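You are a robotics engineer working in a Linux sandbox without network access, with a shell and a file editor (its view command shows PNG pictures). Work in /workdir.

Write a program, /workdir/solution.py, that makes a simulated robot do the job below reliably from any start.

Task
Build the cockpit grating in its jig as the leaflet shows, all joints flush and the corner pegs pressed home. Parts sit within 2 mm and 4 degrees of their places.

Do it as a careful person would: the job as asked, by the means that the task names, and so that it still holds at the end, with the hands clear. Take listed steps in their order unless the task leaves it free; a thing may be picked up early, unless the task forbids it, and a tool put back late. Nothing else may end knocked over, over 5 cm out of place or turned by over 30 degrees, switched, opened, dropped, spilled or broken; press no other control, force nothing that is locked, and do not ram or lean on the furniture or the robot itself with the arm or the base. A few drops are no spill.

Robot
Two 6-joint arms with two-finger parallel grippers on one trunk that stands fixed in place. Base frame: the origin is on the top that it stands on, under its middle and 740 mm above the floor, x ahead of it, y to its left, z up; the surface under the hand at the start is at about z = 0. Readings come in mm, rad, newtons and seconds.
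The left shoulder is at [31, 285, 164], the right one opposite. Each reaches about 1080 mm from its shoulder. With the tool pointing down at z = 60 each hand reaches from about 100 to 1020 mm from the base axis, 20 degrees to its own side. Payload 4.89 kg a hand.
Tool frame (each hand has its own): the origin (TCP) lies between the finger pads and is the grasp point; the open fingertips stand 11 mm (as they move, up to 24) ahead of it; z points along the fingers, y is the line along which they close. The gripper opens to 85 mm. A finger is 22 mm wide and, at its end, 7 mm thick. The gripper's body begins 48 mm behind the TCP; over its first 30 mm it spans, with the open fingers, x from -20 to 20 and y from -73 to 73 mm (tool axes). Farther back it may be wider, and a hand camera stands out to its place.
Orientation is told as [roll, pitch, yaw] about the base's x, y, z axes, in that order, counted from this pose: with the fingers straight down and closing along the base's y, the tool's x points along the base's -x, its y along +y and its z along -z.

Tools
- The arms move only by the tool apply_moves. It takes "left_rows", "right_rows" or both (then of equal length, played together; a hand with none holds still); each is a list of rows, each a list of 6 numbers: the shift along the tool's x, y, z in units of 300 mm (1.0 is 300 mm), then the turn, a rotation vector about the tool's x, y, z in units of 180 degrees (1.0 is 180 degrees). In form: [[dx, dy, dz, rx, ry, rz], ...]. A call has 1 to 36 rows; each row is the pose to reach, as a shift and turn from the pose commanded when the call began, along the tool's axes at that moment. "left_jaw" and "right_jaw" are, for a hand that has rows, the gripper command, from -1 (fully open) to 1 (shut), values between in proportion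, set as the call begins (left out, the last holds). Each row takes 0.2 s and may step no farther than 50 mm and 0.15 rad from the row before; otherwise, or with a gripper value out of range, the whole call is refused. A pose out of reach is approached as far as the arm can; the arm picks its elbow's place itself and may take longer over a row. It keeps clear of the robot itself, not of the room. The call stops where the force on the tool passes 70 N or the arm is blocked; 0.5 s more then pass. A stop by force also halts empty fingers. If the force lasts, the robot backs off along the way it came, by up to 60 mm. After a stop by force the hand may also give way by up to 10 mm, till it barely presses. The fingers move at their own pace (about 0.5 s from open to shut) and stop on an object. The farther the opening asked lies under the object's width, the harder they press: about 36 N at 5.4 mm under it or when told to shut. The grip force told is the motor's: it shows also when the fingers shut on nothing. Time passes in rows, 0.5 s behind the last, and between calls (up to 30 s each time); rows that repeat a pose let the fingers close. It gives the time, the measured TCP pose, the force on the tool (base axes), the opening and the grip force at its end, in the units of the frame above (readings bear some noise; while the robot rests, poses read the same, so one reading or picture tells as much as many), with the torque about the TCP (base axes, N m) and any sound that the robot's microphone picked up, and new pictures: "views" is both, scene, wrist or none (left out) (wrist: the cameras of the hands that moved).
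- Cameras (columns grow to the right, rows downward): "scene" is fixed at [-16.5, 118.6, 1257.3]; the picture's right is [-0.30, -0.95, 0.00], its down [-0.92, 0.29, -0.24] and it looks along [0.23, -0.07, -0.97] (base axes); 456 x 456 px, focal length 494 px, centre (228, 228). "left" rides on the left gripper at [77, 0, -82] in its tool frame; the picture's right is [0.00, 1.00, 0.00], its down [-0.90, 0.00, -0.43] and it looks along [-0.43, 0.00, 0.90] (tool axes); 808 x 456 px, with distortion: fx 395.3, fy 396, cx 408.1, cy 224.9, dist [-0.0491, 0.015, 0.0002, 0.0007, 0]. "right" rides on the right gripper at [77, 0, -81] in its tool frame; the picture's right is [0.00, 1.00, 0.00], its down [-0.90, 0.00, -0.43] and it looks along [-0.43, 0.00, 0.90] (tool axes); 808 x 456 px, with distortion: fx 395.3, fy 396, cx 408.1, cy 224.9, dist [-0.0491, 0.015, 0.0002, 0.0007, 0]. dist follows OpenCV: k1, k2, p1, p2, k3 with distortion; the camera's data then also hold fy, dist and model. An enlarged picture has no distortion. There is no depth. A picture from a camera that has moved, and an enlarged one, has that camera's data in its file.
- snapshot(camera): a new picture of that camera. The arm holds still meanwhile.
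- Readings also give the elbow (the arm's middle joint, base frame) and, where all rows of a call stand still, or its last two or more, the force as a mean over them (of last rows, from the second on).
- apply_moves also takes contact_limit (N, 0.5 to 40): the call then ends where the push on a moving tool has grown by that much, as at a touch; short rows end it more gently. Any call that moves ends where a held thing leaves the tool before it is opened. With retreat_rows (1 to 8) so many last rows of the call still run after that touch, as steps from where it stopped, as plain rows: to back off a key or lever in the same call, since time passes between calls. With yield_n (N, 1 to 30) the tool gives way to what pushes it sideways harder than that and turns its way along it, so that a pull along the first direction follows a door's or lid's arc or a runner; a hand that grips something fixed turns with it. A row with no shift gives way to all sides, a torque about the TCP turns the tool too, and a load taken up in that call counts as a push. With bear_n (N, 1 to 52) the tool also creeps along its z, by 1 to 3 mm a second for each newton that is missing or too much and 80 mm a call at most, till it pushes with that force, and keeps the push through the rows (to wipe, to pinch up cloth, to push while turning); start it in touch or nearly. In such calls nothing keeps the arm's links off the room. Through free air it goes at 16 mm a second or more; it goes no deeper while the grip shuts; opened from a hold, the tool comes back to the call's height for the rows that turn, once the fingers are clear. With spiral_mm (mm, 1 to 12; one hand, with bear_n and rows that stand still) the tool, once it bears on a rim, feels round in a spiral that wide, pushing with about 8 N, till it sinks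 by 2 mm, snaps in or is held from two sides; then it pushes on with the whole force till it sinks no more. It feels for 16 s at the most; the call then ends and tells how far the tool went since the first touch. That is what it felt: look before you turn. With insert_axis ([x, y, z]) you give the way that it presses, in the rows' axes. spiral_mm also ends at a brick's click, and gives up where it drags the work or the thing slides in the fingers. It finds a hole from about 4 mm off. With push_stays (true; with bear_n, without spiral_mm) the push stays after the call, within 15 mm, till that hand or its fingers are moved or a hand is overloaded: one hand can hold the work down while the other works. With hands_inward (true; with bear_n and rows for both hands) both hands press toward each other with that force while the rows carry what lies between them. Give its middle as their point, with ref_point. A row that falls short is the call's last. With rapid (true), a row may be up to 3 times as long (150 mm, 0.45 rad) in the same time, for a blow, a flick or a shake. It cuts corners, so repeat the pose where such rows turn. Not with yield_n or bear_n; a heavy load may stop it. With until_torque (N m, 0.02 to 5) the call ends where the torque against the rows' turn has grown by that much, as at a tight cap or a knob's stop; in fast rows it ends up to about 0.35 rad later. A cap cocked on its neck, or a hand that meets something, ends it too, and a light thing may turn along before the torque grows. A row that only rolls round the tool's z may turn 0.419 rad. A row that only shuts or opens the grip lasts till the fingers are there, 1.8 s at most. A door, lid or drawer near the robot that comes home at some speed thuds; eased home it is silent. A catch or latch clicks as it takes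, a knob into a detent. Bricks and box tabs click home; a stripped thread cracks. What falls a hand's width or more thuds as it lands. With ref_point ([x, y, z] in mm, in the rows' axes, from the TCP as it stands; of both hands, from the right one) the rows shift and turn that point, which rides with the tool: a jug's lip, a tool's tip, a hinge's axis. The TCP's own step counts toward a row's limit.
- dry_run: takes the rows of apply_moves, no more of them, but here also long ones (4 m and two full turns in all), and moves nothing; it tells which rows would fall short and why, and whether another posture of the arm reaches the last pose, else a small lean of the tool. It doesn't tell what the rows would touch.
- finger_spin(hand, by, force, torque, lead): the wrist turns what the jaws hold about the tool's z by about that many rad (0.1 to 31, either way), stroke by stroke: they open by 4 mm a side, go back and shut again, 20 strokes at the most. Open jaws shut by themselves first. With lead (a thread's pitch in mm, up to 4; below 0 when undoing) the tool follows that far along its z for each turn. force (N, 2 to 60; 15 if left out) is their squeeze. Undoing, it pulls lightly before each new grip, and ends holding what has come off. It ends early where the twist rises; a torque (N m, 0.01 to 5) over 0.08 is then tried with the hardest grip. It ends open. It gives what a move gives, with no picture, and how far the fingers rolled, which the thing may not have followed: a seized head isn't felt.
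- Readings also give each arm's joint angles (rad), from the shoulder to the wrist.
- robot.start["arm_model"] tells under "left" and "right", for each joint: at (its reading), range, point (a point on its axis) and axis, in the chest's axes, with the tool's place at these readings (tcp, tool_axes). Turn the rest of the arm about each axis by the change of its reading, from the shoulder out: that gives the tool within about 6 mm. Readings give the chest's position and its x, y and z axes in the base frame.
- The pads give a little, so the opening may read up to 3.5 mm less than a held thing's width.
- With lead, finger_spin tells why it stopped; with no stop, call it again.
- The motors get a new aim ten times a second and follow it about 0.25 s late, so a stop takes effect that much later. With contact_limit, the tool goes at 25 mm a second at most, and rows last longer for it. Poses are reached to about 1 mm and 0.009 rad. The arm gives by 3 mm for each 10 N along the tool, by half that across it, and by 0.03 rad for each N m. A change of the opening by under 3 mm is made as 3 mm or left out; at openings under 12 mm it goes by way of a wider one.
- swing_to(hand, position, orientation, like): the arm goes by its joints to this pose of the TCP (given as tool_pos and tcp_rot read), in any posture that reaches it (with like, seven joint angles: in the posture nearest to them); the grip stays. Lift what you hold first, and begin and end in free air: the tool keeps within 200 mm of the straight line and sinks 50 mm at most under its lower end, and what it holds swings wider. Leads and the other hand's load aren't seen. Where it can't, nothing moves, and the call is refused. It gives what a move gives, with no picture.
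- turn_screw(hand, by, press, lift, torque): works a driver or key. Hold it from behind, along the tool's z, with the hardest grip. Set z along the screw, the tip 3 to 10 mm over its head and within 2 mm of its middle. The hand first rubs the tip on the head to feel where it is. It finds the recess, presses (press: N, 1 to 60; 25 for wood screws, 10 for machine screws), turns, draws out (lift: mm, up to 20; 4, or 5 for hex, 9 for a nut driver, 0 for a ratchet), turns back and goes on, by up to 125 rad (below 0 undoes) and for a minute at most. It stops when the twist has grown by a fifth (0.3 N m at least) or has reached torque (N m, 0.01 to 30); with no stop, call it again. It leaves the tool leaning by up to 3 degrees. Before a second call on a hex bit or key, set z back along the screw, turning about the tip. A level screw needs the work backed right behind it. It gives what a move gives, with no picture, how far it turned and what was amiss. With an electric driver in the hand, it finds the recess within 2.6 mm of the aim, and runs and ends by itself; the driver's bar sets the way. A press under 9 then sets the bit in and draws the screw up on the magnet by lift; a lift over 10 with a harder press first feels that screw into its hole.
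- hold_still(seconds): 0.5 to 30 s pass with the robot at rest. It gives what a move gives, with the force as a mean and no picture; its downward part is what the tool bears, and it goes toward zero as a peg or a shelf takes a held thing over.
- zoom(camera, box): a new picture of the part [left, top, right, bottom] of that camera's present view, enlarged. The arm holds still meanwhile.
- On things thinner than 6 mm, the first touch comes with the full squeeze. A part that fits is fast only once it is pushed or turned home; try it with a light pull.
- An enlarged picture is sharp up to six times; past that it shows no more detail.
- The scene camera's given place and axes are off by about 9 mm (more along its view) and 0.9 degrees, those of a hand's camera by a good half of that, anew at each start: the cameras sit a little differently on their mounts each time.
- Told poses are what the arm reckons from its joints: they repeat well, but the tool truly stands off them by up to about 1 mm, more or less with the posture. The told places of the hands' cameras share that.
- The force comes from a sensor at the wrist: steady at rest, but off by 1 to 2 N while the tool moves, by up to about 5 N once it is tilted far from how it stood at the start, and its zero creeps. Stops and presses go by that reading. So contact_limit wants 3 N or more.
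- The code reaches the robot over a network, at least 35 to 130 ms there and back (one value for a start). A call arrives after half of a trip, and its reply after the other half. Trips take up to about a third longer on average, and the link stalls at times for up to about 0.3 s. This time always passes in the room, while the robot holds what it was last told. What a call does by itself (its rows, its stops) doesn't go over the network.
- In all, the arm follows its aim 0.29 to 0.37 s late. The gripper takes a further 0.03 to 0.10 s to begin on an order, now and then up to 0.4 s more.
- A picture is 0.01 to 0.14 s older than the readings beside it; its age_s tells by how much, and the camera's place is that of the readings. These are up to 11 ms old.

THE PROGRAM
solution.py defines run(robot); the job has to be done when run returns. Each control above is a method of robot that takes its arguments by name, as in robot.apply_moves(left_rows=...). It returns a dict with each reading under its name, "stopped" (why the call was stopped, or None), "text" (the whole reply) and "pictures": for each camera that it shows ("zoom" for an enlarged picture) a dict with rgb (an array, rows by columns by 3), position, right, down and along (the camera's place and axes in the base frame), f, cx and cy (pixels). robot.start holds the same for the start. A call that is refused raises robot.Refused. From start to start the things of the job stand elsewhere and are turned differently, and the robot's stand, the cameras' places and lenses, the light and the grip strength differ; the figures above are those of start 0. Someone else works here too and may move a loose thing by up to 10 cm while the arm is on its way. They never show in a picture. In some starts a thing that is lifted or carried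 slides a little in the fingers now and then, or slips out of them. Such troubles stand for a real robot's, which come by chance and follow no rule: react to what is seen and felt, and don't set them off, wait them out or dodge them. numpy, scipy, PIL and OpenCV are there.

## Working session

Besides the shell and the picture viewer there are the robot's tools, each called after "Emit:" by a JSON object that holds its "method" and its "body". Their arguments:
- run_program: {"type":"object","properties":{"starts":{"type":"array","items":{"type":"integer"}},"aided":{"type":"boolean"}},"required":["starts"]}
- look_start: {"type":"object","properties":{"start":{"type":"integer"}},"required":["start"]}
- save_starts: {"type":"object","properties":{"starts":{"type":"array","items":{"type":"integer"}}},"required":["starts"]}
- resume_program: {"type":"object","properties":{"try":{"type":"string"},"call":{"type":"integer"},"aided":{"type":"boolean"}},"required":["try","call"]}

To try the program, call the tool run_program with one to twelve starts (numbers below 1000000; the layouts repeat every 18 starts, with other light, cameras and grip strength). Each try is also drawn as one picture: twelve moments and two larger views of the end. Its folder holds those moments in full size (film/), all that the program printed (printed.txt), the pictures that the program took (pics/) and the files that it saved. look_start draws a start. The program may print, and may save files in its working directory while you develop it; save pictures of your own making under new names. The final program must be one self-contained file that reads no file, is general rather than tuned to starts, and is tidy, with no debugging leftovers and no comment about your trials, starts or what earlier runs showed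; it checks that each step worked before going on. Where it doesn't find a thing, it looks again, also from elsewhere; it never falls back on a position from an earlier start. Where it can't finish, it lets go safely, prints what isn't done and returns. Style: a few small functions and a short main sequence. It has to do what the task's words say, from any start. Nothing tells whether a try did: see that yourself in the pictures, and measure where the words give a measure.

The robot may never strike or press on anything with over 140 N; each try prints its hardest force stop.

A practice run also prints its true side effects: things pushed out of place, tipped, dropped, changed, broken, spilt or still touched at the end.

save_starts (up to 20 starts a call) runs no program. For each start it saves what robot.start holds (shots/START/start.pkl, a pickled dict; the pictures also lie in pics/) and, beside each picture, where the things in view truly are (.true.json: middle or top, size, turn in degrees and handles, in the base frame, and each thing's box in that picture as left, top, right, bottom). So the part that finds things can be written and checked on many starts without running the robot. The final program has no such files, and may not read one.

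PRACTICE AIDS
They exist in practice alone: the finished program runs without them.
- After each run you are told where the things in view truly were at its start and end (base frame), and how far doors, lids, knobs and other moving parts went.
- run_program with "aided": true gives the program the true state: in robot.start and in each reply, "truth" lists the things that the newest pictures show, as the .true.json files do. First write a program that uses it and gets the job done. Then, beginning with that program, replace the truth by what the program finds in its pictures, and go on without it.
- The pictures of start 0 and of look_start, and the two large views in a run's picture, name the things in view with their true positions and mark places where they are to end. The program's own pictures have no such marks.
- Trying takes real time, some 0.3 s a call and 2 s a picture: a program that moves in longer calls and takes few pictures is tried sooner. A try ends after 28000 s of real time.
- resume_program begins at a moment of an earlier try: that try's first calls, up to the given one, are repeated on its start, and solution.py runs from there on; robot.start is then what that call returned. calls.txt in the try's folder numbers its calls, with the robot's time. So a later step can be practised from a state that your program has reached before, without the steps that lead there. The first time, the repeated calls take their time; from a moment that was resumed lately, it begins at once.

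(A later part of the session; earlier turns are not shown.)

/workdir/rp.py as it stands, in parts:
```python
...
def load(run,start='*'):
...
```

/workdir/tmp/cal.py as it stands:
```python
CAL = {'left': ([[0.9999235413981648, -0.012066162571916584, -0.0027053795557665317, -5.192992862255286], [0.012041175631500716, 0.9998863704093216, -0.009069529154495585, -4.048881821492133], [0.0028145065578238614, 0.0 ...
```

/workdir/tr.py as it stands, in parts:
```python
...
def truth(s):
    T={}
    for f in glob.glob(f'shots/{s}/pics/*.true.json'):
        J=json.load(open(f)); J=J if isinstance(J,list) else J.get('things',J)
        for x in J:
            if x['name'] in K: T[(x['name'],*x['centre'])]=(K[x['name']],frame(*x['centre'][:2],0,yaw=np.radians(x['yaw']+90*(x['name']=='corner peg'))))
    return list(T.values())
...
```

```bash
cd /workdir && cat src/g_job.py src/dev.py src/x_res.py cal.py rp.py lay.py
```

```text
# ---------------------------------------------------------------- building

def lay(plan):
    """Lowers a bar into the mouth of its slot. Gives whether nothing was in the way."""
    arm = plan.arm
    arm.go(above(plan.slot, 24) @ frame(x=-12) @ inv(plan.held))
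    seat = plan.slot @ inv(seen_hold(plan))
    arm.go(above(seat, 24))
    arm.trim(above(seat, 10 if is_long(plan.kind) else 13))
    P(" above", inv(seat) @ arm.pose)  #D
    arm.sink(14)
    P(" laid", inv(seat) @ arm.pose)  #D
    return arm.pose[2, 3] - seat[2, 3] < (6.3 if is_long(plan.kind) else 9.8)


def stick(plan):
    """Feels a peg into its hole and pushes it down. Gives whether it found the hole."""
    arm = plan.arm
    arm.go(above(plan.slot, 28) @ inv(plan.held))
    seat = plan.slot @ inv(seen_hold(plan))
    arm.trim(above(seat, 22))
    P(" above", arm.pose[:3, 3] - seat[:3, 3])  #D
    for feeling in ({}, {}, {"spiral_mm": 4}):
        arm.bear(10, **feeling)
        P(" stuck", arm.pose[:3, 3] - seat[:3, 3], arm.force)  #D
        if arm.pose[2, 3] - seat[2, 3] < 11:
            arm.bear(24)
            P(" home", arm.pose[:3, 3] - seat[:3, 3], arm.force, "snap" in arm.text)  #D
            return True
    return False


def insert(plan):
    """Carries a part to its slot, starts it there and lets it go."""
    haul(plan)
    for _ in range(3):
        if (stick if plan.kind is PEG else lay)(plan):
            return let_go(plan.arm)
        plan.arm.go(above(plan.arm.aim, 20))
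    raise Trouble("it does not go into its place")


def press(bench, kind, place):
    """Presses a part home with the shut fingers. Gives whether they felt it at its proper height."""
    spots = [place @ frame(x, 0, kind.height + reach_of_tips(0))
             for x in ([0] if kind is PEG else [-100, 100] if is_long(kind) else [-60, 60])]
    arm = bench.use(max(bench.arms, key=lambda arm: (all(arm.suits(arm.jig @ spot) for spot in spots),
                                                     not arm.parked())))
    for spot in spots:
        top = frame(*(arm.jig @ spot)[:3, 3], yaw=0 if arm.parked() else numbers(arm.aim)[5])
        (arm.travel if apart(arm.aim, top) > 250 else arm.go)(above(top, 22), opening=0)
        arm.sink(28, 4 if kind is PEG else 8)
        P(" press", arm.pose[2, 3] - top[2, 3])  #D
        for force in (32, 45) if kind is PEG else (15, 30):
            if arm.pose[2, 3] - top[2, 3] > (-0.5 if kind is PEG else 1.0):
                arm.bear(force)
                P("  bear", arm.pose[2, 3] - top[2, 3], arm.force, "snap" in arm.text)  #D
        proud = arm.pose[2, 3] - top[2, 3]
        arm.go(above(top, 22))
        if kind is PEG and proud > 0.3:
            raise Trouble(f"it still stands {proud:.0f} mm too high")
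        if not -4 < proud < 1:
            P("TROUBLE proud", proud)  #D
            return False
    return True


def seated(sight, place):
    """Whether a bar that is seen already lies in its slot."""
    slot = inv(sight.view.arm.jig @ place) @ sight.pose
    off = np.abs(carry(slot, [(-100, 0, 0), (100, 0, 0)])[:, 1:]).max()
    return not sight.kind.roll and off < 3 and abs(slot[0, 3]) < 5


def bring(bench, kind, place):
    """Finds a part and takes it to its place. Gives False if it only got it part of the way."""
    sight = locate(bench, LYING_PEG if kind is PEG else kind)
    if seated(sight, place):
        return True
    plan = on_the_mat(sight.pose) and choose(sight, holds, partial(settings, place=place), 6)
    if not plan:
        shift(bench, sight)
        return False
    plan = take(plan)
    while plan.kind.roll:
        plan = hand_over(plan, place)
    insert(plan)
    return True


def build(bench, kind, place):
    """Sets a part home at its place. Where a step fails, it finds the part anew."""
    bench.tried, started = [], False
    for attempt in range(16):
        if attempt % 4 == 0:
            bench.last_seen = []
        try:
            started = started or bring(bench, kind, place)
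            if started and press(bench, kind, place):
                bench.built.append((kind, place))
                return
            started = False
        except Trouble as trouble:
            print(f"{kind.name}: {trouble}")
            P("TROUBLE", trouble, len(LOG), [a.text[:12] for a in bench.arms])  #D
            for arm in bench.arms:
                put_back(arm)
    raise Failure(f"the {kind.name} can't be set in its place")


def prepare(bench):
    """Draws the hands back from the leaflet, and finds the jig with both."""
    for arm in bench.arms:
        x, y = arm.pose[:2, 3]
        arm.go(frame(min(x, ROOMY), arm.side * max(arm.side * y, 100), 330))
    bench.survey()
    for arm in reversed(bench.arms):
        find_jig(bench, arm)
    bench.map_backdrop()
    P('backdrop', bench.backdrop[::10].round())  #D


def run(robot):
    bench = Bench(robot)
    try:
        prepare(bench)
        for kind, place in LEAFLET:
            P(kind.name, place[:2, 3])  #D
            build(bench, kind, place)
        print("The grating is built.")
    except (Trouble, Failure) as reason:
        missing = ", ".join(kind.name for kind, _ in LEAFLET[len(bench.built):])
        print(f"Stopped, as {reason}. Not built in: {missing}.")
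    for arm in bench.arms:
        with suppress(Trouble):
            put_back(arm)
            arm.park()

import pickle as _pk, time as _tm
np.set_printoptions(suppress=True, precision=3, linewidth=170)
LOG = []
_OUT = open('dbg.txt', 'w')
def P(*a):
    print(*[(numbers(x) * [1, 1, 1, 57.3, 57.3, 57.3]).round(1) if isinstance(x, np.ndarray) and x.shape == (4, 4)
            else round(float(x), 2) if isinstance(x, (float, np.floating)) else x for x in a], file=_OUT, flush=True)
_vi = View.__init__
def _init(self, arm, picture):
    _vi(self, arm, picture)
    import sys
    self.no = len(LOG)
    who = [sys._getframe(k).f_code.co_name for k in (2, 3, 4)]
    LOG.append(dict(pic=picture, name=arm.name, hand=arm.pose, opening=arm.opening, who=who, arm=arm,
                    jig=arm.jig, err=arm.mount_error, built=len(arm.bench.built)))
View.__init__ = _init
_run = run
def run(robot):
    t = _tm.time()
    try:
        _run(robot)
    finally:
        for e in LOG:
            a = e.pop('arm'); e.update(mount_error=a.mount_error, mat_tint=a.mat_tint, jig=a.jig, base=a.base)
        _pk.dump(LOG, open('log.pkl', 'wb'))
        print('real', round(_tm.time() - t), 'pics', len(LOG))

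def mk(robot, cal, built=0):
    robot.start.setdefault("arm_model", {"left": {"point": [[60., 420., 0]]}, "right": {"point": [[60., -420., 0]]}})
    bench = Bench(robot)
    bench.built += LEAFLET[:built]
    for a in bench.arms:
        a.mount_error, a.mat_tint, a.jig = (np.array(x) for x in cal[a.name])
    return bench
import pickle,glob,sys
d=glob.glob(f'/workdir/runs/{int(sys.argv[1]):03d}_start{sys.argv[2] if len(sys.argv)>2 else "*"}')[0]
L=pickle.load(open(d+'/log.pkl','rb'))
print('CAL =',{e['name']:(e['mount_error'].tolist(),e['mat_tint'].tolist(),e['jig'].tolist()) for e in L})
if len(sys.argv)>3:  # call number of picture no
    print('call',[l for l in open(d+'/calls.txt') if 'snapshot' in l][int(sys.argv[3])],file=sys.stderr)
import pickle, glob, types, numpy as np, cv2, sys
from PIL import Image
exec(''.join(open(f).read() for f in sorted(glob.glob('/workdir/src/[a-m]_*.py'))))
np.set_printoptions(suppress=True, precision=3, linewidth=170)
def P(*a): print(*[(numbers(x)*[1,1,1,57.3,57.3,57.3]).round(1) if isinstance(x,np.ndarray) and x.shape==(4,4) else round(float(x),2) if isinstance(x,(float,np.floating)) else x for x in a])
def load(run,start='*'):
    d=glob.glob(f'/workdir/runs/{run:03d}_start{start}')[0]
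    L=pickle.load(open(d+'/log.pkl','rb')); arms={}; V=[]
    for e in L:
        a=arms.setdefault(e['name'],types.SimpleNamespace(name=e['name'],mount_error=e['mount_error'],mat_tint=e['mat_tint'],jig=e['jig'],base=e['base']))
        a=types.SimpleNamespace(**vars(a)); a.bench=types.SimpleNamespace(built=LEAFLET[:e.get('built',0)],foot=lambda y,r:1e9); a.pose,a.opening=e['hand'],e['opening']
        v=View(a,e['pic']); v.no=len(V); v.who=e['who']; v.e=e
        p=e['pic']; v.rgb=cv2.undistort(p['rgb'],v.lens,np.asarray(p['dist'],float)) if 'dist' in p else p['rgb']; V.append(v)
    return V
def draw(v,fits=(),mask=True):
    im=v.rgb.copy()
    if mask:
        c,_=cv2.findContours(np.uint8(v.clear(fits[0].kind.colour if fits else 'mat')),cv2.RETR_LIST,cv2.CHAIN_APPROX_NONE); cv2.drawContours(im,c,-1,(0,120,255),1)
    for _,pose,pts,err in fits:
        ok=err<2.2
        if len(pts):
            for u,o in zip(v.pixels(pose,pts),ok): cv2.circle(im,(int(u[0]*16),int(u[1]*16)),14,(0,255,0) if o else (255,0,255),-1,cv2.LINE_AA,4)
    return im
def mont(ims,name='tmp/a.png',c=2,s=1):
    ims=[cv2.resize(i if i.ndim==3 else np.dstack([i]*3),None,fx=s,fy=s,interpolation=cv2.INTER_AREA) for i in ims]
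    h=max(i.shape[0] for i in ims); w=max(i.shape[1] for i in ims)
    W=Image.new('RGB',(w*c,h*((len(ims)+c-1)//c)))
    for k,im in enumerate(ims): W.paste(Image.fromarray(np.uint8(np.clip(im,0,255))),(w*(k%c),h*(k//c)))
    W.save(name)
from tr import *
import json
def things(s):
    T={}
    for f in glob.glob(f'shots/{s}/pics/*.true.json'):
        J=json.load(open(f)); J=J if isinstance(J,list) else J.get('things',J)
        for x in J: T[(x['name'],*x['centre'])]=x
    return list(T.values())
ims=[]
S=0.3
def px(p): return np.int32(np.round(np.c_[(900-p[:,1])*S,(850-p[:,0])*S]))
for s in range(18):
    im=np.full((int(950*S),int(1800*S),3),255,np.uint8)
    for k,p in truth(s):
        c={'mahogany':(120,0,0),'teak':(200,120,0),'ash':(0,0,255)}[k.colour]
        q=carry(p,[(a*k.length/2,b*k.width/2,0) for a,b in ((1,1),(1,-1),(-1,-1),(-1,1))])
        cv2.fillConvexPoly(im,px(q),c)
        if k is LYING_PEG: cv2.circle(im,tuple(px(p[None,:3,3])[0].tolist()),8,(255,0,255),1)
    for x in things(s):
        if x['name'] in('leaflet','bar clamp'):
            p=frame(*x['centre'][:2],0,yaw=np.radians(x['yaw']))
            q=carry(p,[(a*x['size'][0]/2,b*x['size'][1]/2,0) for a,b in ((1,1),(1,-1),(-1,-1),(-1,1))])
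            cv2.polylines(im,[px(q)],True,(0,0,0))
    for y in (420,-420):
        cv2.circle(im,tuple(px(np.array([[60,y]]))[0].tolist()),int(75*S),(0,0,0),1)
        cv2.circle(im,tuple(px(np.array([[60,y]]))[0].tolist()),int(250*S),(0,200,0),1)
    cv2.circle(im,tuple(px(np.array([[0,0]]))[0].tolist()),int(50*S),(0,0,0),1)
    cv2.putText(im,str(s),(5,20),0,0.7,(0,0,0),2)
    cv2.rectangle(im,(0,0),(im.shape[1]-1,im.shape[0]-1),(0,0,0))
    ims.append(im)
mont(ims,c=3)
```

```bash
cd /workdir && cat src/b_see.py
```

```text
# ---------------------------------------------------------------- seeing

class View:
    """One picture of a hand's camera, freed of distortion."""

    def __init__(self, arm, picture):
        self.arm, self.hand, self.opening = arm, arm.pose, arm.opening
        self.lens = np.array([[picture["f"], 0, picture["cx"]],
                              [0, picture.get("fy", picture["f"]), picture["cy"]], [0, 0, 1]])
        rgb = picture["rgb"].astype(np.float32)
        if "dist" in picture:
            rgb = cv2.undistort(rgb, self.lens, np.asarray(picture["dist"], float))
        self.told = frame(*picture["position"])
        axes = np.c_[picture["right"], picture["down"], picture["along"]]
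        self.told[:3, :3] = Rotation.from_matrix(axes).as_matrix()
        rgb = cv2.GaussianBlur(rgb, (0, 0), 0.6)
        self.light = rgb.mean(axis=2)
        self.tint = -np.diff(np.log(rgb + 4), axis=2)

    @property
    def camera(self):
        return self.told @ self.arm.mount_error

    def pixels(self, pose, points):
        seen = carry(inv(self.camera) @ pose, points) @ self.lens.T
        return seen[:, :2] / np.maximum(seen[:, 2:], 5)

    def cover(self, pose, shape):
        """The pixels that a shape at this pose covers."""
        mask = np.zeros(self.light.shape, np.uint8)
        for corners in shape:
            hull = cv2.convexHull(np.int32(np.round(self.pixels(pose, corners) * 16)))
            cv2.fillConvexPoly(mask, hull, 1, shift=4)
        return mask > 0

    def clear(self, colour):
        """The pixels that neither the fingers nor the built parts of a colour take up."""
        inner, tip = self.opening / 2 - 1.5, -reach_of_tips(self.opening)
        fingers = [box(0, side * (inner + thick / 2), wide, thick, tip + low, tip + high)
                   for side in (-1, 1)
                   for wide, thick, low, high in ((25, 10, -1, 12), (25, 16, 8, 45), (34, 45, 40, 60))]
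        built = [carry(self.arm.jig @ place, corners) for kind, place in self.arm.bench.built
                 if kind.colour == colour for corners in kind.shape]
        mask = cv2.dilate(np.uint8(self.cover(np.eye(4), built)), np.ones((7, 7))) == 0
        mask &= ~self.cover(self.hand, fingers)
        mask[:4] = mask[-4:] = mask[:, :4] = mask[:, -4:] = False
        return mask

    def likeness(self, colour):
        """1 where a pixel has this colour, falling to 0 at any other known one."""
        if colour == "dark":
            return 1 - self.light / np.percentile(self.light, 90)
        own = np.float32(COLOURS[colour])
        off = self.tint - self.arm.mat_tint - own
        others = [np.float32(c) - own for name, c in COLOURS.items() if name != colour]
        return np.clip(1 - np.max([off @ c / (c @ c) for c in others], axis=0), 0, 1)


def sample(image, pixels):
    grid = np.float32(pixels).reshape(len(pixels), -1, 2)
    return cv2.remap(np.float32(image), grid, None, cv2.INTER_LINEAR).reshape(pixels.shape[:-1])


def outline(view, shape, pose, clear):
    """Points on the visible outline of a shape, and its outward normals in the picture."""
    points, normals = [np.zeros((0, 3))], [np.zeros((0, 2))]
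    for corners in shape:
        pixels = view.pixels(pose, corners)
        ring = cv2.convexHull(np.float32(pixels), returnPoints=False).ravel()
        sides = pixels[np.roll(ring, -1)] - pixels[ring]
        counts = np.diff(np.round(np.cumsum(norm(sides, axis=1)) / 3.5), prepend=0)
        for a, b, along, count in zip(ring, np.roll(ring, -1), sides, np.int32(counts.clip(0, 80))):
            if count:
                share = (np.arange(count)[:, None] + 1) / (count + 1)
                points.append(corners[a] + share * (corners[b] - corners[a]))
                normals.append(np.tile([along[1], -along[0]] / norm(along), (count, 1)))
    points, normals = np.concatenate(points), np.concatenate(normals)
    if not len(points):
        return points, normals
    pixels = view.pixels(pose, points)
    keep = sample(clear, pixels) > 0.9
    keep &= sample(view.cover(pose, shape), pixels + 2.5 * normals) < 0.1
    return points[keep], normals[keep]


Edges = namedtuple("Edges", "points normals pixels found")


def find_edges(view, shape, pose, likeness, clear, reach, swell):
    """Where the picture's likeness drops, within reach pixels of the shape's swollen outline."""
    points, normals = outline(view, shape, pose, clear)
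    if not len(points):
        return Edges(points, normals, normals, np.zeros(0, bool))
    pixels, span = view.pixels(pose, points) + swell * normals, max(6, int(reach))
    steps = np.arange(-4 * reach - 2 * span, 4 * reach + 2 * span + 1) / 4
    line = pixels[:, None] + steps[None, :, None] * normals[:, None]
    beside = normals[:, None, ::-1] * [1, -1]
    total = np.cumsum(np.mean([sample(likeness, line + k * beside) for k in (-1, 0, 1)], 0), 1)
    drop = (2 * total[:, span:-span] - total[:, :-2 * span] - total[:, 2 * span:]) / span
    steps = steps[span:-span] + 1 / 8
    drop *= sample(clear, line)[:, span:-span]
    best = np.argmax(drop * (1 - 0.3 * np.abs(steps) / reach), axis=1)
    peak = drop[np.arange(len(best)), best]
    weight = np.clip(drop - 0.5 * peak[:, None], 0, None) + 1e-9
    weight *= np.abs(steps - steps[best, None]) <= span / 4
    shift = weight @ steps / weight.sum(axis=1)
    found = (peak > 0.1) & (np.abs(shift) <= reach)
    return Edges(points, normals, pixels + shift[:, None] * normals, found)


def misfit(view, pose, edges):
    """How far the found edges lie from the outline, in pixels."""
    off = ((view.pixels(pose, edges.points) - edges.pixels) * edges.normals).sum(axis=1)
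    return np.where(edges.found, off, 0)


Fit = namedtuple("Fit", "kind pose points errors")


def fit(views, kind, pose, spread, reaches, colour=None):
    """Moves a pose, by about the spread, till the kind's outline lies on the pictures' edges.
    The errors tell how many pixels each point of the outline stays from an edge."""
    maps = [(view.likeness(colour or kind.colour), view.clear(kind.colour)) for view in views]
    change = np.zeros(7)  # in units of the spread, then the outline's swell in pixels

    def moved(c):
        return pose @ frame(*c[:6] * spread)

    def off(c):
        return np.concatenate([misfit(view, moved(c), edge) + c[6] * edge.found
                               for view, edge in zip(views, edges)])

    for reach in reaches:
        edges = [find_edges(view, kind.shape, moved(change), *pair, reach, change[6])
                 for view, pair in zip(views, maps)]
        slope = np.array([off(change + 0.01 * d) - off(change) for d in np.eye(7)]).T / 0.01
        for scale in (reach, reach / 3, reach / 5, reach / 5):
            error = off(change)
            weighted = slope.T * 2 / (1 + (error / scale) ** 2)
            change -= np.linalg.solve(weighted @ slope + np.eye(7), weighted @ error + change)
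    points, _, _, found = (np.concatenate(column) for column in zip(*edges))
    return Fit(kind, moved(change), points, np.where(found, np.abs(off(change)), np.inf))


def quality(match):
    """About the share of a fit's outline that lies right on edges."""
    return np.exp(-match.errors ** 2 / 2).sum() / (len(match.errors) + 5)


def agrees(match):
    """Whether both sides of a fit's outline lie on edges, and what is in view of its ends."""
    x, y, on_edge = *match.points[:, :2].T, match.errors < 2.2
    at_end = np.abs(x) > match.kind.length / 2 - 0.01 - (match.kind is LYING_PEG)
    ends = [on_edge[at_end & (x * sign > 0)] for sign in (-1, 1)]
    sides = [on_edge[~at_end & (y * sign > 0)] for sign in (-1, 1)]
    return (all(len(end) < 2 or end.mean() >= 0.4 for end in ends)
            and all(len(side) > 2 and side.mean() > 0.5 for side in sides))


def plan_view(views, colour, corner, size, cell):
    """A map of a colour in the plane z = 0 of the pose corner, from the steepest view of each
    cell; rows run along y. Cells that no view shows are NaN."""
    plan, steepest = np.full(size[::-1], np.nan, np.float32), np.zeros(size[::-1])
    x, y = np.meshgrid(np.arange(size[0]) * cell, np.arange(size[1]) * cell)
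    cells = np.c_[x.ravel(), y.ravel(), np.zeros(x.size)]
    for view in views:
        pixels = view.pixels(corner, cells).reshape(*x.shape, 2)
        eye = (inv(corner) @ view.camera)[:3, 3]
        steep = eye[2] / np.hypot(np.hypot(x - eye[0], y - eye[1]), eye[2])
        better = (sample(view.clear(colour), pixels) > 0.9) & (steep > np.maximum(steepest, 0.6))
        plan[better] = sample(view.likeness(colour), pixels)[better]
        steepest[better] = steep[better]
    return plan


def search(views, kind, centre, half):
    """Likely poses of things of a kind, level with a centre and within half (x, y) of it."""
    cell = 1.0 if kind is LYING_PEG else 2.0
    corner = frame(*centre[:3, 3] + [-half[0], -half[1], kind.height / 2])
    size = int(2 * half[0] / cell), int(2 * half[1] / cell)
    plan = plan_view(views, kind.colour, corner, size, cell)
    mask, unseen = np.uint8(plan > 0.5), np.isnan(plan)
    patches = mask | unseen & cv2.dilate(mask, np.ones((21, 21)))
    found = []
    for left, top, wide, high, area in cv2.connectedComponentsWithStats(patches)[2][1:]:
        if area * cell ** 2 > 0.4 * kind.length * kind.width:
            found += bars(np.float32(np.dstack([mask, ~unseen])), kind, cell,
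                          np.array([left + wide / 2, top + high / 2]), np.hypot(wide, high))
    poses = []
    for _, place, yaw in sorted(found, key=lambda bar: -bar[0]):
        pose = corner @ frame(*place * cell, -kind.height / 2, yaw=yaw)
        offsets = [np.abs((inv(other) @ pose)[:2, 3]) for other in poses]
        if not any(x < kind.length / 2 and y < kind.width for x, y in offsets):
            poses.append(pose)
    return [pose for pose in poses if pose[0, 3] < views[0].arm.bench.foot(pose[1, 3], 5) + 15]


def bars(maps, kind, cell, middle, extent):
    """Rectangles of a kind's size that a colour fills, where it is seen, and does not run past:
    their score, place and yaw. The maps tell where the colour is, and what is seen."""
    def mean(image, length, width):
        return cv2.blur(image, (int(length / cell) | 1, int(width / cell) | 1))

    margin = 3 + kind.height / 5
    core = kind.width if kind is JIG else min(kind.width, kind.height)  # it may lie on its side
    side = int(extent + 4 * margin / cell)
    ends, sides = (int((size / 2 + margin + 2) / cell) for size in (kind.length, kind.width))
    for yaw in np.radians(np.arange(-90, 90, 10 if kind is LYING_PEG else 2)):
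        turn = frame(yaw=yaw)[:2, :2]
        warp = np.c_[turn, middle - turn @ [side / 2, side / 2]]
        mask, seen = cv2.split(cv2.warpAffine(maps, warp, (side, side),
                                              flags=cv2.WARP_INVERSE_MAP | cv2.INTER_LINEAR))
        across, along = mean(mask, 5, core), mean(mask, kind.length, 5)
        seen = np.maximum(mean(seen, kind.length, core), 0.5)
        score = (mean(mask, kind.length, core) / seen - 0.1 * (1 - seen)
                 - 0.5 * np.maximum(np.roll(across, ends, 1), np.roll(across, -ends, 1))
                 - 0.3 * (np.roll(along, sides, 0) + np.roll(along, -sides, 0)))
        if score.max() > 0.58:
            score = mean(score, 5, 5)
            peaks = (score > 0.56) & (score == cv2.dilate(score, np.ones((9, 9))))
            for row, column in np.argwhere(peaks):
                yield score[row, column], warp @ [column, row, 1], yaw


ANYHOW = np.array([6, 6, 8, 0.1, 0.08, 0.06])


def identify(views, kind, guess):
    """The best fit of a part near a guess, on whichever of its faces it lies."""
    matches = [fit(views, rolled(kind, quarters), guess, ANYHOW, (12, 8, 4, 2))
               for quarters in range(1 if kind is LYING_PEG else 4)]
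    return max(matches, key=lambda match: quality(match) - 0.03 * bool(match.kind.roll))


def likely(views, kind):
    """The few poses on the whole bench at which a thing of a kind most likely lies."""
    def rating(guess):
        nearest = sorted(views, key=lambda view: apart(view.camera, guess))[:3]
        return max(quality(identify([view], kind, guess)) for view in nearest)

    guesses = search(views, kind, frame(360), (330, 850))
    return (guesses if kind is JIG else sorted(guesses, key=rating, reverse=True))[:6]
```

```bash
cd /workdir && ls runs/045_start8 runs/045_start8/film; cat runs/045_start8/printed.txt | tail -20; grep -n -i "lean\|hit\|force" runs/045_start8/dbg.txt | cut -c1-330 | head -20
```

```text
runs/045_start8:
calls.txt
dbg.txt
film
film.png
log.pkl
pics
printed.txt
solution.py

runs/045_start8/film:
00_0s.png
01_57s.png
02_97s.png
03_160s.png
04_260s.png
05_404s.png
06_568s.png
07_780s.png
08_967s.png
09_1195s.png
10_1400s.png
11_1687s.png
Stopped, as no further corner peg is to be seen. Not built in: corner peg.
real 700 pics 127
229: held [ 642.1 -135.2  298.7    0.5   26.1    0. ] [ 670.7 -136.   293.     0.    25.2    0. ] ["right joints allow a turn about the tool's z of: [2.793, -3.142]", 'the right wrist leant on something, up to 210 N', 'hardest press of base, trunk or arm so far: 174 N', 'stops so far: 1, the hardest at 70 N', 'stopped in row 12 
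276: held [ 631.3 -538.3  297.    -0.    25.7   -0.2] [ 707.7 -540.1  293.     0.    25.2    0. ] ["right joints allow a turn about the tool's z of: [3.316, -2.618]", 'the right wrist leant on something, up to 255 N', 'hardest press of base, trunk or arm so far: 174 N', 'stops so far: 2, the hardest at 70 N', 'stopped in row 4 (
280: held [ 668.  -492.3  298.8    0.3   17.6   -0.1] [ 692.7 -493.8  297.2    0.    16.6    0. ] ["right joints allow a turn about the tool's z of: [3.316, -2.618]", 'the right wrist leant on something, up to 116 N', 'hardest press of base, trunk or arm so far: 174 N', 'stops so far: 3, the hardest at 70 N', 'stopped in row 7 (
302: held [ 644.  -135.4  297.    -0.1   25.6    0.1] [ 671.2 -135.   293.     0.    25.2    0. ] ["right joints allow a turn about the tool's z of: [2.793, -3.142]", 'the right wrist leant on something, up to 119 N', 'hardest press of base, trunk or arm so far: 174 N', 'stops so far: 4, the hardest at 70 N', 'stopped in row 16 
318: held [ 669.7 -487.8  298.    -0.    17.1   -0.1] [ 691.6 -487.9  297.2    0.    16.6    0. ] ["right joints allow a turn about the tool's z of: [3.316, -2.793]", 'the right wrist leant on something, up to 148 N', 'hardest press of base, trunk or arm so far: 174 N', 'stops so far: 5, the hardest at 70 N', 'stopped in row 7 (
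327: held [639.2 851.  310.1  -0.6  26.5   0.4] [666.3 848.7 293.    0.   25.2   0. ] ["left joints allow a turn about the tool's z of: [2.269, -3.665]", 'the left wrist leant on something, up to 394 N', 'hardest press of base, trunk or arm so far: 245 N', 'stops so far: 6, the hardest at 70 N', 'stopped in row 26 (left hand): t
334: held [ 642.9 -132.5  297.     0.1   25.9    0.3] [ 670.7 -135.   293.     0.    25.2    0. ] ["right joints allow a turn about the tool's z of: [2.793, -3.142]", 'the right wrist leant on something, up to 137 N', 'hardest press of base, trunk or arm so far: 245 N', 'stops so far: 7, the hardest at 70 N', 'stopped in row 20 
335: held [ 110.3 -721.2  451.6    0.9    1.6  -51.8] [ 109.  -721.1  463.4    0.     2.4  -52.1] ["right joints allow a turn about the tool's z of: [3.84, -2.094]", 'the right wrist leant on something, up to 64 N', 'hardest press of base, trunk or arm so far: 245 N', 'stops so far: 7, the hardest at 70 N']
343: held [630.4 753.1 297.   -0.2  25.8  -0.1] [687.7 754.  293.    0.   25.2   0. ] ["left joints allow a turn about the tool's z of: [2.443, -3.491]", 'the left wrist leant on something, up to 154 N', 'hardest press of base, trunk or arm so far: 245 N', 'stops so far: 8, the hardest at 70 N', 'stopped in row 9 (left hand): th
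349: held [ 609.4 -520.2  320.7    2.8   34.     0.8] [ 711.4 -532.4  293.     0.    25.2    0. ] ["right joints allow a turn about the tool's z of: [3.316, -2.618]", 'the right wrist leant on something, up to 642 N', 'hardest press of base, trunk or arm so far: 620 N', 'stops so far: 9, the hardest at 70 N', 'stopped in row 6 (
350: held [-226.  -783.9  446.4    1.4   -1.8  -57.1] [-230.  -780.   480.     0.     0.   -57.3] ["right joints allow a turn about the tool's z of: [4.538, -1.396]", 'the right wrist leant on something, up to 29 N', 'hardest press of base, trunk or arm so far: 620 N', 'stops so far: 9, the hardest at 70 N']
354: held [ 629.8 -305.2  297.1    0.1   25.9    0.1] [ 708.6 -306.9  293.     0.    25.2    0. ] ["right joints allow a turn about the tool's z of: [2.967, -2.967]", 'the right wrist leant on something, up to 255 N', 'hardest press of base, trunk or arm so far: 620 N', 'stops so far: 10, the hardest at 70 N', 'stopped in row 10
362: held [645.  850.7 297.3   0.1  25.2  -0. ] [667.2 849.5 293.    0.   25.2   0. ] ["left joints allow a turn about the tool's z of: [2.269, -3.665]", 'the left wrist leant on something, up to 135 N', 'hardest press of base, trunk or arm so far: 620 N', 'stops so far: 11, the hardest at 70 N', 'stopped in row 7 (left hand): t
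369: held [ 645.1 -134.   294.7   -0.1   25.4    0.2] [ 670.7 -136.   293.     0.    25.2    0. ] ["right joints allow a turn about the tool's z of: [2.793, -3.142]", 'the right wrist leant on something, up to 133 N', 'hardest press of base, trunk or arm so far: 620 N', 'stops so far: 12, the hardest at 70 N', 'stopped in row 17
370: held [ 108.9 -720.6  458.1    0.6    1.7  -51.9] [ 108.8 -721.3  463.2   -0.     2.3  -52.1] ["right joints allow a turn about the tool's z of: [3.84, -2.094]", 'the right wrist leant on something, up to 62 N', 'hardest press of base, trunk or arm so far: 620 N', 'stops so far: 12, the hardest at 70 N']
378: held [ 666.5 -494.7  298.     0.4   17.9   -0.1] [ 692.2 -495.2  297.2    0.    16.6    0. ] ["right joints allow a turn about the tool's z of: [3.316, -2.618]", 'the right wrist leant on something, up to 98 N', 'hardest press of base, trunk or arm so far: 620 N', 'stops so far: 13, the hardest at 70 N', 'stopped in row 7 (
381: held [ 632.6 -540.   295.5   -0.1   25.6   -0.1] [ 707.7 -540.1  293.     0.    25.2    0. ] ["right joints allow a turn about the tool's z of: [3.316, -2.618]", 'the right wrist leant on something, up to 267 N', 'hardest press of base, trunk or arm so far: 620 N', 'stops so far: 14, the hardest at 70 N', 'stopped in row 6 
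```

```bash
cd /workdir && grep -n -i "lean\|force" runs/045_start17/dbg.txt | cut -c1-360 | head -12; python3 -c "
import pickle
s=pickle.load(open('shots/0/start.pkl','rb'))
import numpy as np
np.set_printoptions(suppress=True,precision=2)
m=s['arm_model']['right']
for k,v in m.items(): print(k,np.array(v).round(2).tolist())
"
```

```text
247: held [ 679.5 -499.4  211.7   34.5   22.3   14.1] [ 709.1 -501.7  207.2   34.1   21.3   13.8] ["right joints allow a turn about the tool's z of: [3.665, -2.269]", 'the right wrist leant on something, up to 95 N', 'hardest press of base, trunk or arm so far: 95 N', 'stops so far: 1', 'stopped in row 19 (right hand): the arm was blocked (hand on something 
250: held [696.  502.8 297.8  -0.1  25.3  -0.2] [737.9 503.9 293.    0.   25.2   0. ] ["left joints allow a turn about the tool's z of: [2.793, -3.316]", 'the left wrist leant on something, up to 189 N', 'hardest press of base, trunk or arm so far: 148 N', 'stops so far: 2, the hardest at 70 N', 'stopped in row 7 (left hand): the force on the tool passed its
251: held [-64.5 762.1 462.4  -0.2   1.1  53.6] [-66.  762.4 468.4  -0.    1.6  53.6] ["left joints allow a turn about the tool's z of: [1.571, -4.363]", 'the left wrist leant on something, up to 71 N', 'hardest press of base, trunk or arm so far: 148 N', 'stops so far: 2, the hardest at 70 N']
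257: held [678.4 333.2 296.9   0.   26.3   0.1] [726.7 334.5 293.    0.   25.2   0. ] ["left joints allow a turn about the tool's z of: [2.967, -2.967]", 'the left wrist leant on something, up to 96 N', 'hardest press of base, trunk or arm so far: 148 N', 'stops so far: 3, the hardest at 70 N', 'stopped in row 11 (left hand): the arm was blocked (hand on som
263: held [693.3 438.3 296.3  -0.1  25.7  -0.1] [735.6 440.  293.    0.   25.2   0. ] ["left joints allow a turn about the tool's z of: [2.793, -3.142]", 'the left wrist leant on something, up to 164 N', 'hardest press of base, trunk or arm so far: 148 N', 'stops so far: 4, the hardest at 70 N', 'stopped in row 7 (left hand): the force on the tool passed its
272: held [ 679.8 -499.9  210.3   34.7   22.1   14.3] [ 709.2 -501.4  207.2   34.1   21.3   13.8] ["right joints allow a turn about the tool's z of: [3.665, -2.269]", 'the right wrist leant on something, up to 88 N', 'hardest press of base, trunk or arm so far: 148 N', 'stops so far: 5, the hardest at 70 N', 'stopped in row 19 (right hand): the arm was block
at [0.19, 0.03, 0.0, 1.72, 1.75, 1.57, 0.19]
range [[-2.97, 2.97], [-1.66, 1.95], [0.0, 0.0], [0.03, 2.86], [-1.15, 4.76], [-2.97, 2.97], [-3.05, 3.05]]
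point [[60.0, -420.0, 0.0], [34.4, -284.4, 0.0], [34.4, -284.4, 0.0], [72.0, -410.6, 424.8], [451.2, -339.1, 355.9], [427.6, -214.3, 355.9], [525.8, -195.6, 255.8]]
axis [[0.0, 0.0, 1.0], [-0.19, 0.98, 0.0], [0.0, 0.0, 0.0], [-0.19, 0.98, 0.0], [0.19, -0.98, 0.0], [-0.98, -0.19, 0.0], [-0.0, 0.0, -1.0]]Traceback (most recent call last):
  File "<string>", line 7, in <module>
    for k,v in m.items(): print(k,np.array(v).round(2).tolist())
                                  ~~~~~~~~~~~~~~~~~^^^
numpy._core._exceptions._UFuncOutputCastingError: Cannot cast ufunc 'multiply' output from dtype('float64') to dtype('bool') with casting rule 'same_kind'
```

```bash
cd /workdir && for s in 8 13 14 15 16 17; do grep -A1 -h "^backdrop" runs/045_start$s/dbg.txt | tr -d '\n' | cut -c1-230; echo; grep -h "^cal left" runs/045_start$s/dbg.txt; done
```

```text
backdrop [485. 485. 485. 655. 655. 650. 790. 790. 800. 790. 790. 790. 790. 790. 790. 790. 535. 530. 525. 520. 515. 510. 500. 500. 810. 790. 790. 790. 790. 605. 790. 790.]long frame rail [  0. -85.]

cal left 4 [-4.7 -3.9 -5.8] [344.96  99.22  15.14   1.57] 0.37
backdrop [535. 535. 535. 705. 700. 840. 840. 840. 840. 840. 840. 840. 840. 840. 625. 625. 855. 625. 625. 625. 625. 625. 760. 840. 840. 840. 840. 840. 655. 840. 840. 840.]long frame rail [  0. -85.]

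cal left 4 [-3.7  5.3 -9.5] [394.93  50.84  15.04   1.57] 0.31
backdrop [535. 535. 535. 705. 700. 840. 840. 840. 840. 840. 840. 760. 610. 610. 605. 600. 600. 595. 595. 595. 840. 840. 840. 840. 840. 840. 840. 840. 655. 840. 840. 840.]long frame rail [  0. -85.]

cal left 4 [  3.3  -3.7 -13.3] [394.95  50.75  15.05   1.57] 0.38
backdrop [535. 800. 705. 700. 840. 840. 840. 840. 840. 840. 840. 840. 610. 610. 610. 610. 610. 610. 610. 615. 840. 840. 840. 840. 840. 840. 840. 655. 840. 840. 840. 805.]long frame rail [  0. -85.]

cal left 4 [ -5.8  -1.  -11.5] [394.56   1.16  14.98   1.57] 0.52
backdrop [535. 840. 705. 705. 840. 840. 840. 840. 840. 840. 840. 770. 625. 625. 625. 625. 775. 625. 625. 625. 840. 840. 840. 840. 840. 840. 840. 655. 840. 840. 840. 535.]long frame rail [  0. -85.]

cal left 4 [5.6 6.1 0.5] [394.68  -0.25  14.98   1.57] 0.2
backdrop [840. 840. 840. 840. 840. 840. 840. 840. 840. 720. 635. 565. 570. 575. 580. 585. 590. 595. 600. 840. 840. 840. 840. 840. 840. 840. 840. 840. 595. 535. 535. 840.]long frame rail [  0. -85.]

cal left 4 [-3.6  6.6 -4. ] [ 395.49 -150.34   15.08    1.57] 0.33
```

View /workdir/runs/045_start8/film.png

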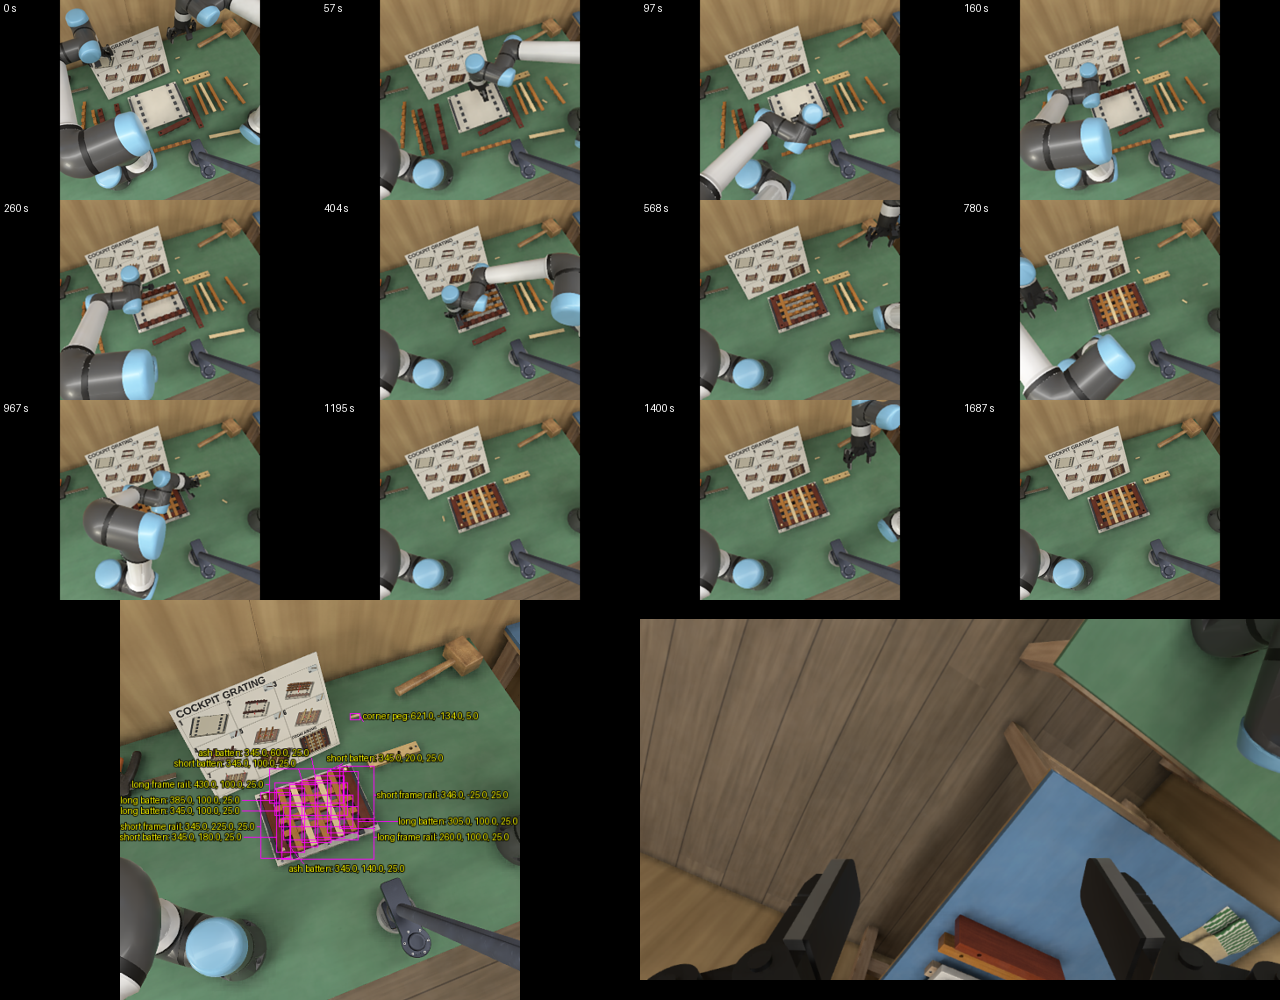

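```bash
cd /workdir && grep -n "held" runs/045_start8/dbg.txt runs/045_start17/dbg.txt | grep -v leant | awk '{print substr($0,1,150)}' | tail -24; python3 - <<'E'
from tr import *
for s in range(18):
    T=truth(s); ys=np.array([p[:2,3] for k,p in T])
    print(s, ys.min(0).round(), ys.max(0).round(), end=' | ')
E
```

```text
runs/045_start8/dbg.txt:200: held [343.2 332.6 121.5  -0.1  22.6  90.2] [ 370.5 -325.7  365.9    0.     9.3    2.8] ['right hand out of reach, approac
runs/045_start8/dbg.txt:201: held [342.8 331.5 132.8  -0.2  22.2  90.1] [ 370.5 -325.7  365.9    0.     9.3    2.8] ['right hand out of reach, approac
runs/045_start8/dbg.txt:202: held [342.4 330.7 136.3  -0.3  22.1  90.1] [ 380.2 -367.   376.3    0.     8.5   -2.7] ['right hand out of reach, approac
runs/045_start8/dbg.txt:203: held [342.6 329.8 141.2  -0.3  22.1  90.1] [ 380.2 -367.   376.3    0.     8.5   -2.7] ['right hand out of reach, approac
runs/045_start8/dbg.txt:204: held [342.4 329.4 145.2  -0.3  22.   90.1] [ 380.2 -367.   376.3    0.     8.5   -2.7] ['right hand out of reach, approac
runs/045_start8/dbg.txt:205: held [342.1 328.4 149.6  -0.4  21.9  90.1] [ 380.2 -367.   376.3    0.     8.5   -2.7] ['right hand out of reach, approac
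runs/045_start8/dbg.txt:206: held [341.7 328.  153.1  -0.4  21.8  90.1] [ 380.2 -367.   376.3    0.     8.5   -2.7] ['right hand out of reach, approac
runs/045_start8/dbg.txt:220: held [341.1 325.8 164.7  -0.6  21.4  90. ] [ 380.7 -369.6  376.3   -0.1    8.1   -2.7] ['right hand out of reach, approac
runs/045_start8/dbg.txt:221: held [340.6 324.9 168.9  -0.6  21.3  90. ] [ 389.9 -410.7  386.7   -0.1    7.3   -8.2] ['right hand out of reach, approac
runs/045_start8/dbg.txt:250: held [430.1 225.7 100.6  -0.    0.2   0.2] [431.2 225.5 107.6  -0.2  -0.2   0.2] ["left joints allow a turn about the too
runs/045_start8/dbg.txt:253: held [429.3 224.8  82.7  -0.    0.2   0.2] [430.1 224.1  95.2   0.    0.    0.2] ["left joints allow a turn about the too
runs/045_start8/dbg.txt:270: held [261.3 224.7  94.9  -0.   -0.4   0.2] [262.2 225.  104.7  -0.   -0.3   0.2] ["right joints allow a turn about the to
runs/045_start8/dbg.txt:273: held [260.9 224.1  79.6   0.2   0.1   0.2] [261.1 224.6  95.1   0.    0.    0.2] ["right joints allow a turn about the to
runs/045_start8/dbg.txt:296: held [431.2 -25.5  95.7  -0.2  -0.2  -0.2] [432.5 -24.9 104.4  -0.2  -0.2  -0.2] ["right joints allow a turn about the to
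runs/045_start8/dbg.txt:299: held [430.1 -26.2  81.   -0.1   0.2  -0.2] [430.9 -25.5  95.1   0.    0.   -0.2] ["right joints allow a turn about the to
runs/045_start17/dbg.txt:188: held [480.5 -25.1  95.3  -0.3   0.2   0. ] [481.5 -25.9 104.8   0.2  -0.2   0. ] ["left joints allow a turn about the to
runs/045_start17/dbg.txt:191: held [480.2 -25.2  80.4   0.    0.    0. ] [480.6 -25.4  95.2   0.    0.    0. ] ["left joints allow a turn about the to
runs/045_start17/dbg.txt:206: held [309.9 -25.5  96.6   0.3  -0.2   0.1] [310.8 -25.9 104.2   0.3  -0.1   0.1] ["left joints allow a turn about the to
runs/045_start17/dbg.txt:209: held [309.9 -24.6  82.1   0.1   0.2   0.1] [310.6 -25.3  95.2   0.    0.    0.1] ["left joints allow a turn about the to
runs/045_start17/dbg.txt:241: held [ 481.1 -274.7   95.9   -0.4    0.2    0. ] [ 482.2 -275.   104.2    0.1   -0.2    0. ] ["right joints allow a turn
runs/045_start17/dbg.txt:287: held [ 309.  -275.    93.9    0.1   -0.2   -0.2] [ 309.5 -275.7  104.6    0.    -0.7   -0.2] ["left joints allow a turn 
runs/045_start17/dbg.txt:290: held [ 310.1 -275.    78.4    0.2    0.1   -0.2] [ 310.4 -275.3   95.2    0.     0.    -0.2] ["left joints allow a turn 
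0 [  96. -442.] [632. 440.] | 1 [ 138. -423.] [601. 590.] | 2 [ 165. -394.] [607. 551.] | 3 [ 168. -209.] [559. 777.] | 4 [ 130. -671.] [561. 347.] | 5 [ 239. -289.] [566. 632.] | 6 [ 201. -572.] [584. 442.] | 7 [ 383. -238.] [540. 607.] | 8 [  58. -451.] [621. 539.] | 9 [ 230. -557.] [646. 465.] | 10 [ 149. -463.] [570. 558.] | 11 [ 133. -468.] [591. 576.] | 12 [ 181. -516.] [502. 574.] | 13 [ 212. -405.] [587. 486.] | 14 [ 177. -474.] [537. 562.] | 15 [ 192. -554.] [557. 512.] | 16 [ 133. -502.] [556. 467.] | 17 [ 161. -691.] [659. 346.] | 
```

```bash
cd /workdir && sed -n 195,275p runs/045_start17/dbg.txt | cut -c1-170
```

```text
 plan right [ 543.1 -364.1    0.     0.     0.    11.5] [-11.   0.   0.] doubt 0.0 slot [395.6  65.5  99.8   0.  -45.   90. ]
 hover [ 1.3 -0.  -1.5  0.   0.  -0.3] 0.82 True 76
 sunk [-0.2  0.6 -0.8  0.2 -0.1  0. ]
 grip 10.0 [0.3 0.7 0.8]
 inhand [-1.6 -0.3 -0.1  0.  -0.   0.1] 0.68 False 14 77
 meet [395.3  65.1 116.2  -0.3 -44.9  90.1] [395.4 107.1 130.5 -45.1  -0.4  -0.2] [ 1.3 -0.3 -0.3]
 grip 10.0 [ 0.9  0.1 -0.4]
 inhand [ 0.3 -0.1  0.3  0.   0.2  0. ] 0.71 True 13 78
 above [-0.219  0.054 22.159]
 stuck [-0.119 -0.446  6.359] [-2.   1.   9.1]
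 home [ 0.781 -0.546 -4.641] [-1.   3.5 20.5] True
 held [309.9 -25.5  96.6   0.3  -0.2   0.1] [310.8 -25.9 104.2   0.3  -0.1   0.1] ["left joints allow a turn about the tool's z of: [3.84, -2.269]"]
 press -0.18
  bear -1.58 [-3.6  3.  30.6] False
 held [309.9 -24.6  82.1   0.1   0.2   0.1] [310.6 -25.3  95.2   0.    0.    0.1] ["left joints allow a turn about the tool's z of: [3.84, -2.269]"]
corner peg [-125.  -85.]
 hints corner peg [ 263. -205.] [ 659. -376.] [678. 342.] [ 145. -544.]
 examine 79 1 [ 262.4 -207.    -0.4    0.4    0.5   63.9] 0.84 True
 plan right [ 262.4 -207.     0.     0.     0.    63.9] [-11.   0.   0.] doubt 0.0 slot [395.6  65.5  99.8   0.  -45.   90. ]
 hover [ 0.9  0.2 -1.1  0.   0.  -0. ] 0.85 True 81
 sunk [ 0.4  0.  -5.2  0.   0.   0. ]
TROUBLE the fingers find no room beside it 82 ['time: 926.9\n', 'time: 945.5\n']
 examine 82 1 [ 262.4 -206.9   -0.5    0.5    1.    63.5] 0.83 True
 plan right [ 262.5 -206.8    0.     0.     0.    63.5] [-11.   0.   0.] doubt 3.0 slot [395.6  65.5  99.8   0.  -45.   90. ]
 hover [ 0.6  0.2 -1.4  0.   0.   0.5] 0.86 True 84
 sunk [ 0.5 -0.5 -5.2 -0.2  0.   0.2]
TROUBLE the fingers find no room beside it 85 ['time: 926.9\n', 'time: 962.2\n']
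 examine 85 1 [ 262.5 -207.2    0.3    0.4    1.    63.7] 0.82 True
 spare (array([-570]), array([60]))
 plan right [ 262.5 -207.2    0.     0.     0.    63.7] [-0.   0.  -1.6] doubt 0.0 slot [395.5  68.   24.8   0.    0.  -90. ]
 hover [-0.1 -0.5 -0.3  0.   0.  -0.1] 0.9 True 95
 sunk [ 0.2 -0.3 -0.1 -0.1  0.2 -0.2]
 grip 32.0 [-0.2  0.7 -0.2]
 examine 96 1 [396.8  58.9   0.1  -0.2  -1.    0.5] 0.9 True
 plan left [396.7  59.    0.    0.    0.    0.5] [-11.   0.   0.] doubt 0.0 slot [395.5 115.   99.8  -0.  -45.  -90. ]
 hover [ 1.6 -0.  -1.3  0.   0.  -0.7] 0.88 True 98
 sunk [ 0.2  0.3 -0.5  0.   0.   0.1]
 grip 9.5 [-0.3 -0.8  0.4]
 inhand [-0.6  0.5 -0.  -0.  -0.   0. ] 0.35 False 6 99
 meet [395.3 115.4 115.    0.1 -45.  -90.2] [394.8  72.3 129.8  45.1  -0.2   0. ] [ 4.5 -1.4 -0.7]
 grip 9.5 [ 4.4 -0.8  0.1]
 inhand [-0.1  0.7  0.  -0.   0.   0. ] 0.76 True 18 100
 above [ 0.373  0.092 21.6  ]
 stuck [ 0.673  0.192 11.9  ] [ 0.5  0.5 -0.4]
 stuck [0.973 0.092 5.1  ] [-0.1  0.3  9.3]
 home [ 1.873  0.192 -4.8  ] [-1.7  0.6 19.1] True
 held [ 481.1 -274.7   95.9   -0.4    0.2    0. ] [ 482.2 -275.   104.2    0.1   -0.2    0. ] ["right joints allow a turn about the tool's z of: [2.967, -2.967]"]
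 press -0.51
corner peg [-125.   85.]
 hints corner peg [ 263. -208.] [ 659. -375.] [688. 504.] [677. 334.] [686. 440.] [  85. -366.]
 examine 101 1 [ 484.5 -351.7    5.8   -0.3   -0.5    1.4] 0.61 False
 nothing at [ 262.7 -207.7    0.     0.     0.    60. ] 103
 held [ 679.5 -499.4  211.7   34.5   22.3   14.1] [ 709.1 -501.7  207.2   34.1   21.3   13.8] ["right joints allow a turn about the tool's z of: [3.665, -2.269]", 'the ri
  dry left  row 12, 13 (row 12: joint 3 at its end (1 is at the shoulder); short by 102.0 mm and 0.07 rad; no clear posture reaches th
  dry left  row 12, 13 (row 12: joint 3 at its end (1 is at the shoulder); short by 81.0 mm and 0.07 rad; no clear posture reaches the
 held [696.  502.8 297.8  -0.1  25.3  -0.2] [737.9 503.9 293.    0.   25.2   0. ] ["left joints allow a turn about the tool's z of: [2.793, -3.316]", 'the left wrist lean
 held [-64.5 762.1 462.4  -0.2   1.1  53.6] [-66.  762.4 468.4  -0.    1.6  53.6] ["left joints allow a turn about the tool's z of: [1.571, -4.363]", 'the left wrist lean
refused 5.027509846951916 is not a number from -5 to 5
refused 5.148799782529484 is not a number from -5 to 5
  dry right : row 12, 13, 14 (row 12: joint 3 at its end (1 is at the shoulder); short by 79.0 mm and 0.052 rad; no clear posture reach
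refused 5.264243119440743 is not a number from -5 to 5
  dry right : row 12, 13, 14 (row 12: joint 3 at its end (1 is at the shoulder); short by 67.0 mm and 0.052 rad; no clear posture reach
 held [678.4 333.2 296.9   0.   26.3   0.1] [726.7 334.5 293.    0.   25.2   0. ] ["left joints allow a turn about the tool's z of: [2.967, -2.967]", 'the left wrist lean
  dry right : row 12, 13 (row 12: joint 3 at its end (1 is at the shoulder); short by 83.0 mm and 0.07 rad; no clear posture reaches th
  dry right : row 12, 13 (row 12: joint 3 at its end (1 is at the shoulder); short by 94.0 mm and 0.07 rad; no clear posture reaches th
  dry right : row 12, 13 (row 12: joint 3 at its end (1 is at the shoulder); short by 67.0 mm and 0.052 rad; no clear posture reaches t
  dry right : row 13, 14 (row 13: joint 3 at its end (1 is at the shoulder); short by 103.0 mm and 0.087 rad; no clear posture reaches 
  dry right : row 12, 13 (row 12: joint 3 at its end (1 is at the shoulder); short by 46.0 mm and 0.035 rad; no clear posture reaches t
 held [693.3 438.3 296.3  -0.1  25.7  -0.1] [735.6 440.  293.    0.   25.2   0. ] ["left joints allow a turn about the tool's z of: [2.793, -3.142]", 'the left wrist lean
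  dry right : row 12, 13, 14 (row 12: joint 3 at its end (1 is at the shoulder); short by 39.0 mm and 0.035 rad; no clear posture reach
refused 5.027226801423774 is not a number from -5 to 5
  dry right : row 12, 13, 14 (row 12: joint 3 at its end (1 is at the shoulder); short by 28.0 mm and 0.017 rad; no clear posture reach
refused 5.142670138335032 is not a number from -5 to 5
  dry right : row 12, 13, 14 (row 12: joint 3 at its end (1 is at the shoulder); short by 12.0 mm and 0.017 rad; no clear posture reach
 nothing at [  84.6 -366.3    0.     0.     0.   -20. ] 105
 nothing at [  84.6 -366.3    0.     0.     0.   -20. ] 106
 hints corner peg [ 660. -375.] [ 492. -355.] [687. 438.] [688. 350.] [684. 458.] [688. 499.]
 held [ 679.8 -499.9  210.3   34.7   22.1   14.3] [ 709.2 -501.4  207.2   34.1   21.3   13.8] ["right joints allow a turn about the tool's z of: [3.665, -2.269]", 'the ri
  dry left  row 12, 13 (row 12: joint 3 at its end (1 is at the shoulder); short by 102.0 mm and 0.087 rad; no clear posture reaches t
  dry left  row 12, 13 (row 12: joint 3 at its end (1 is at the shoulder); short by 82.0 mm and 0.07 rad; no clear posture reaches the
 examine 116 1 [ 659.5 -374.8   -0.5   -0.7    0.3   62.7] 0.81 True
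```

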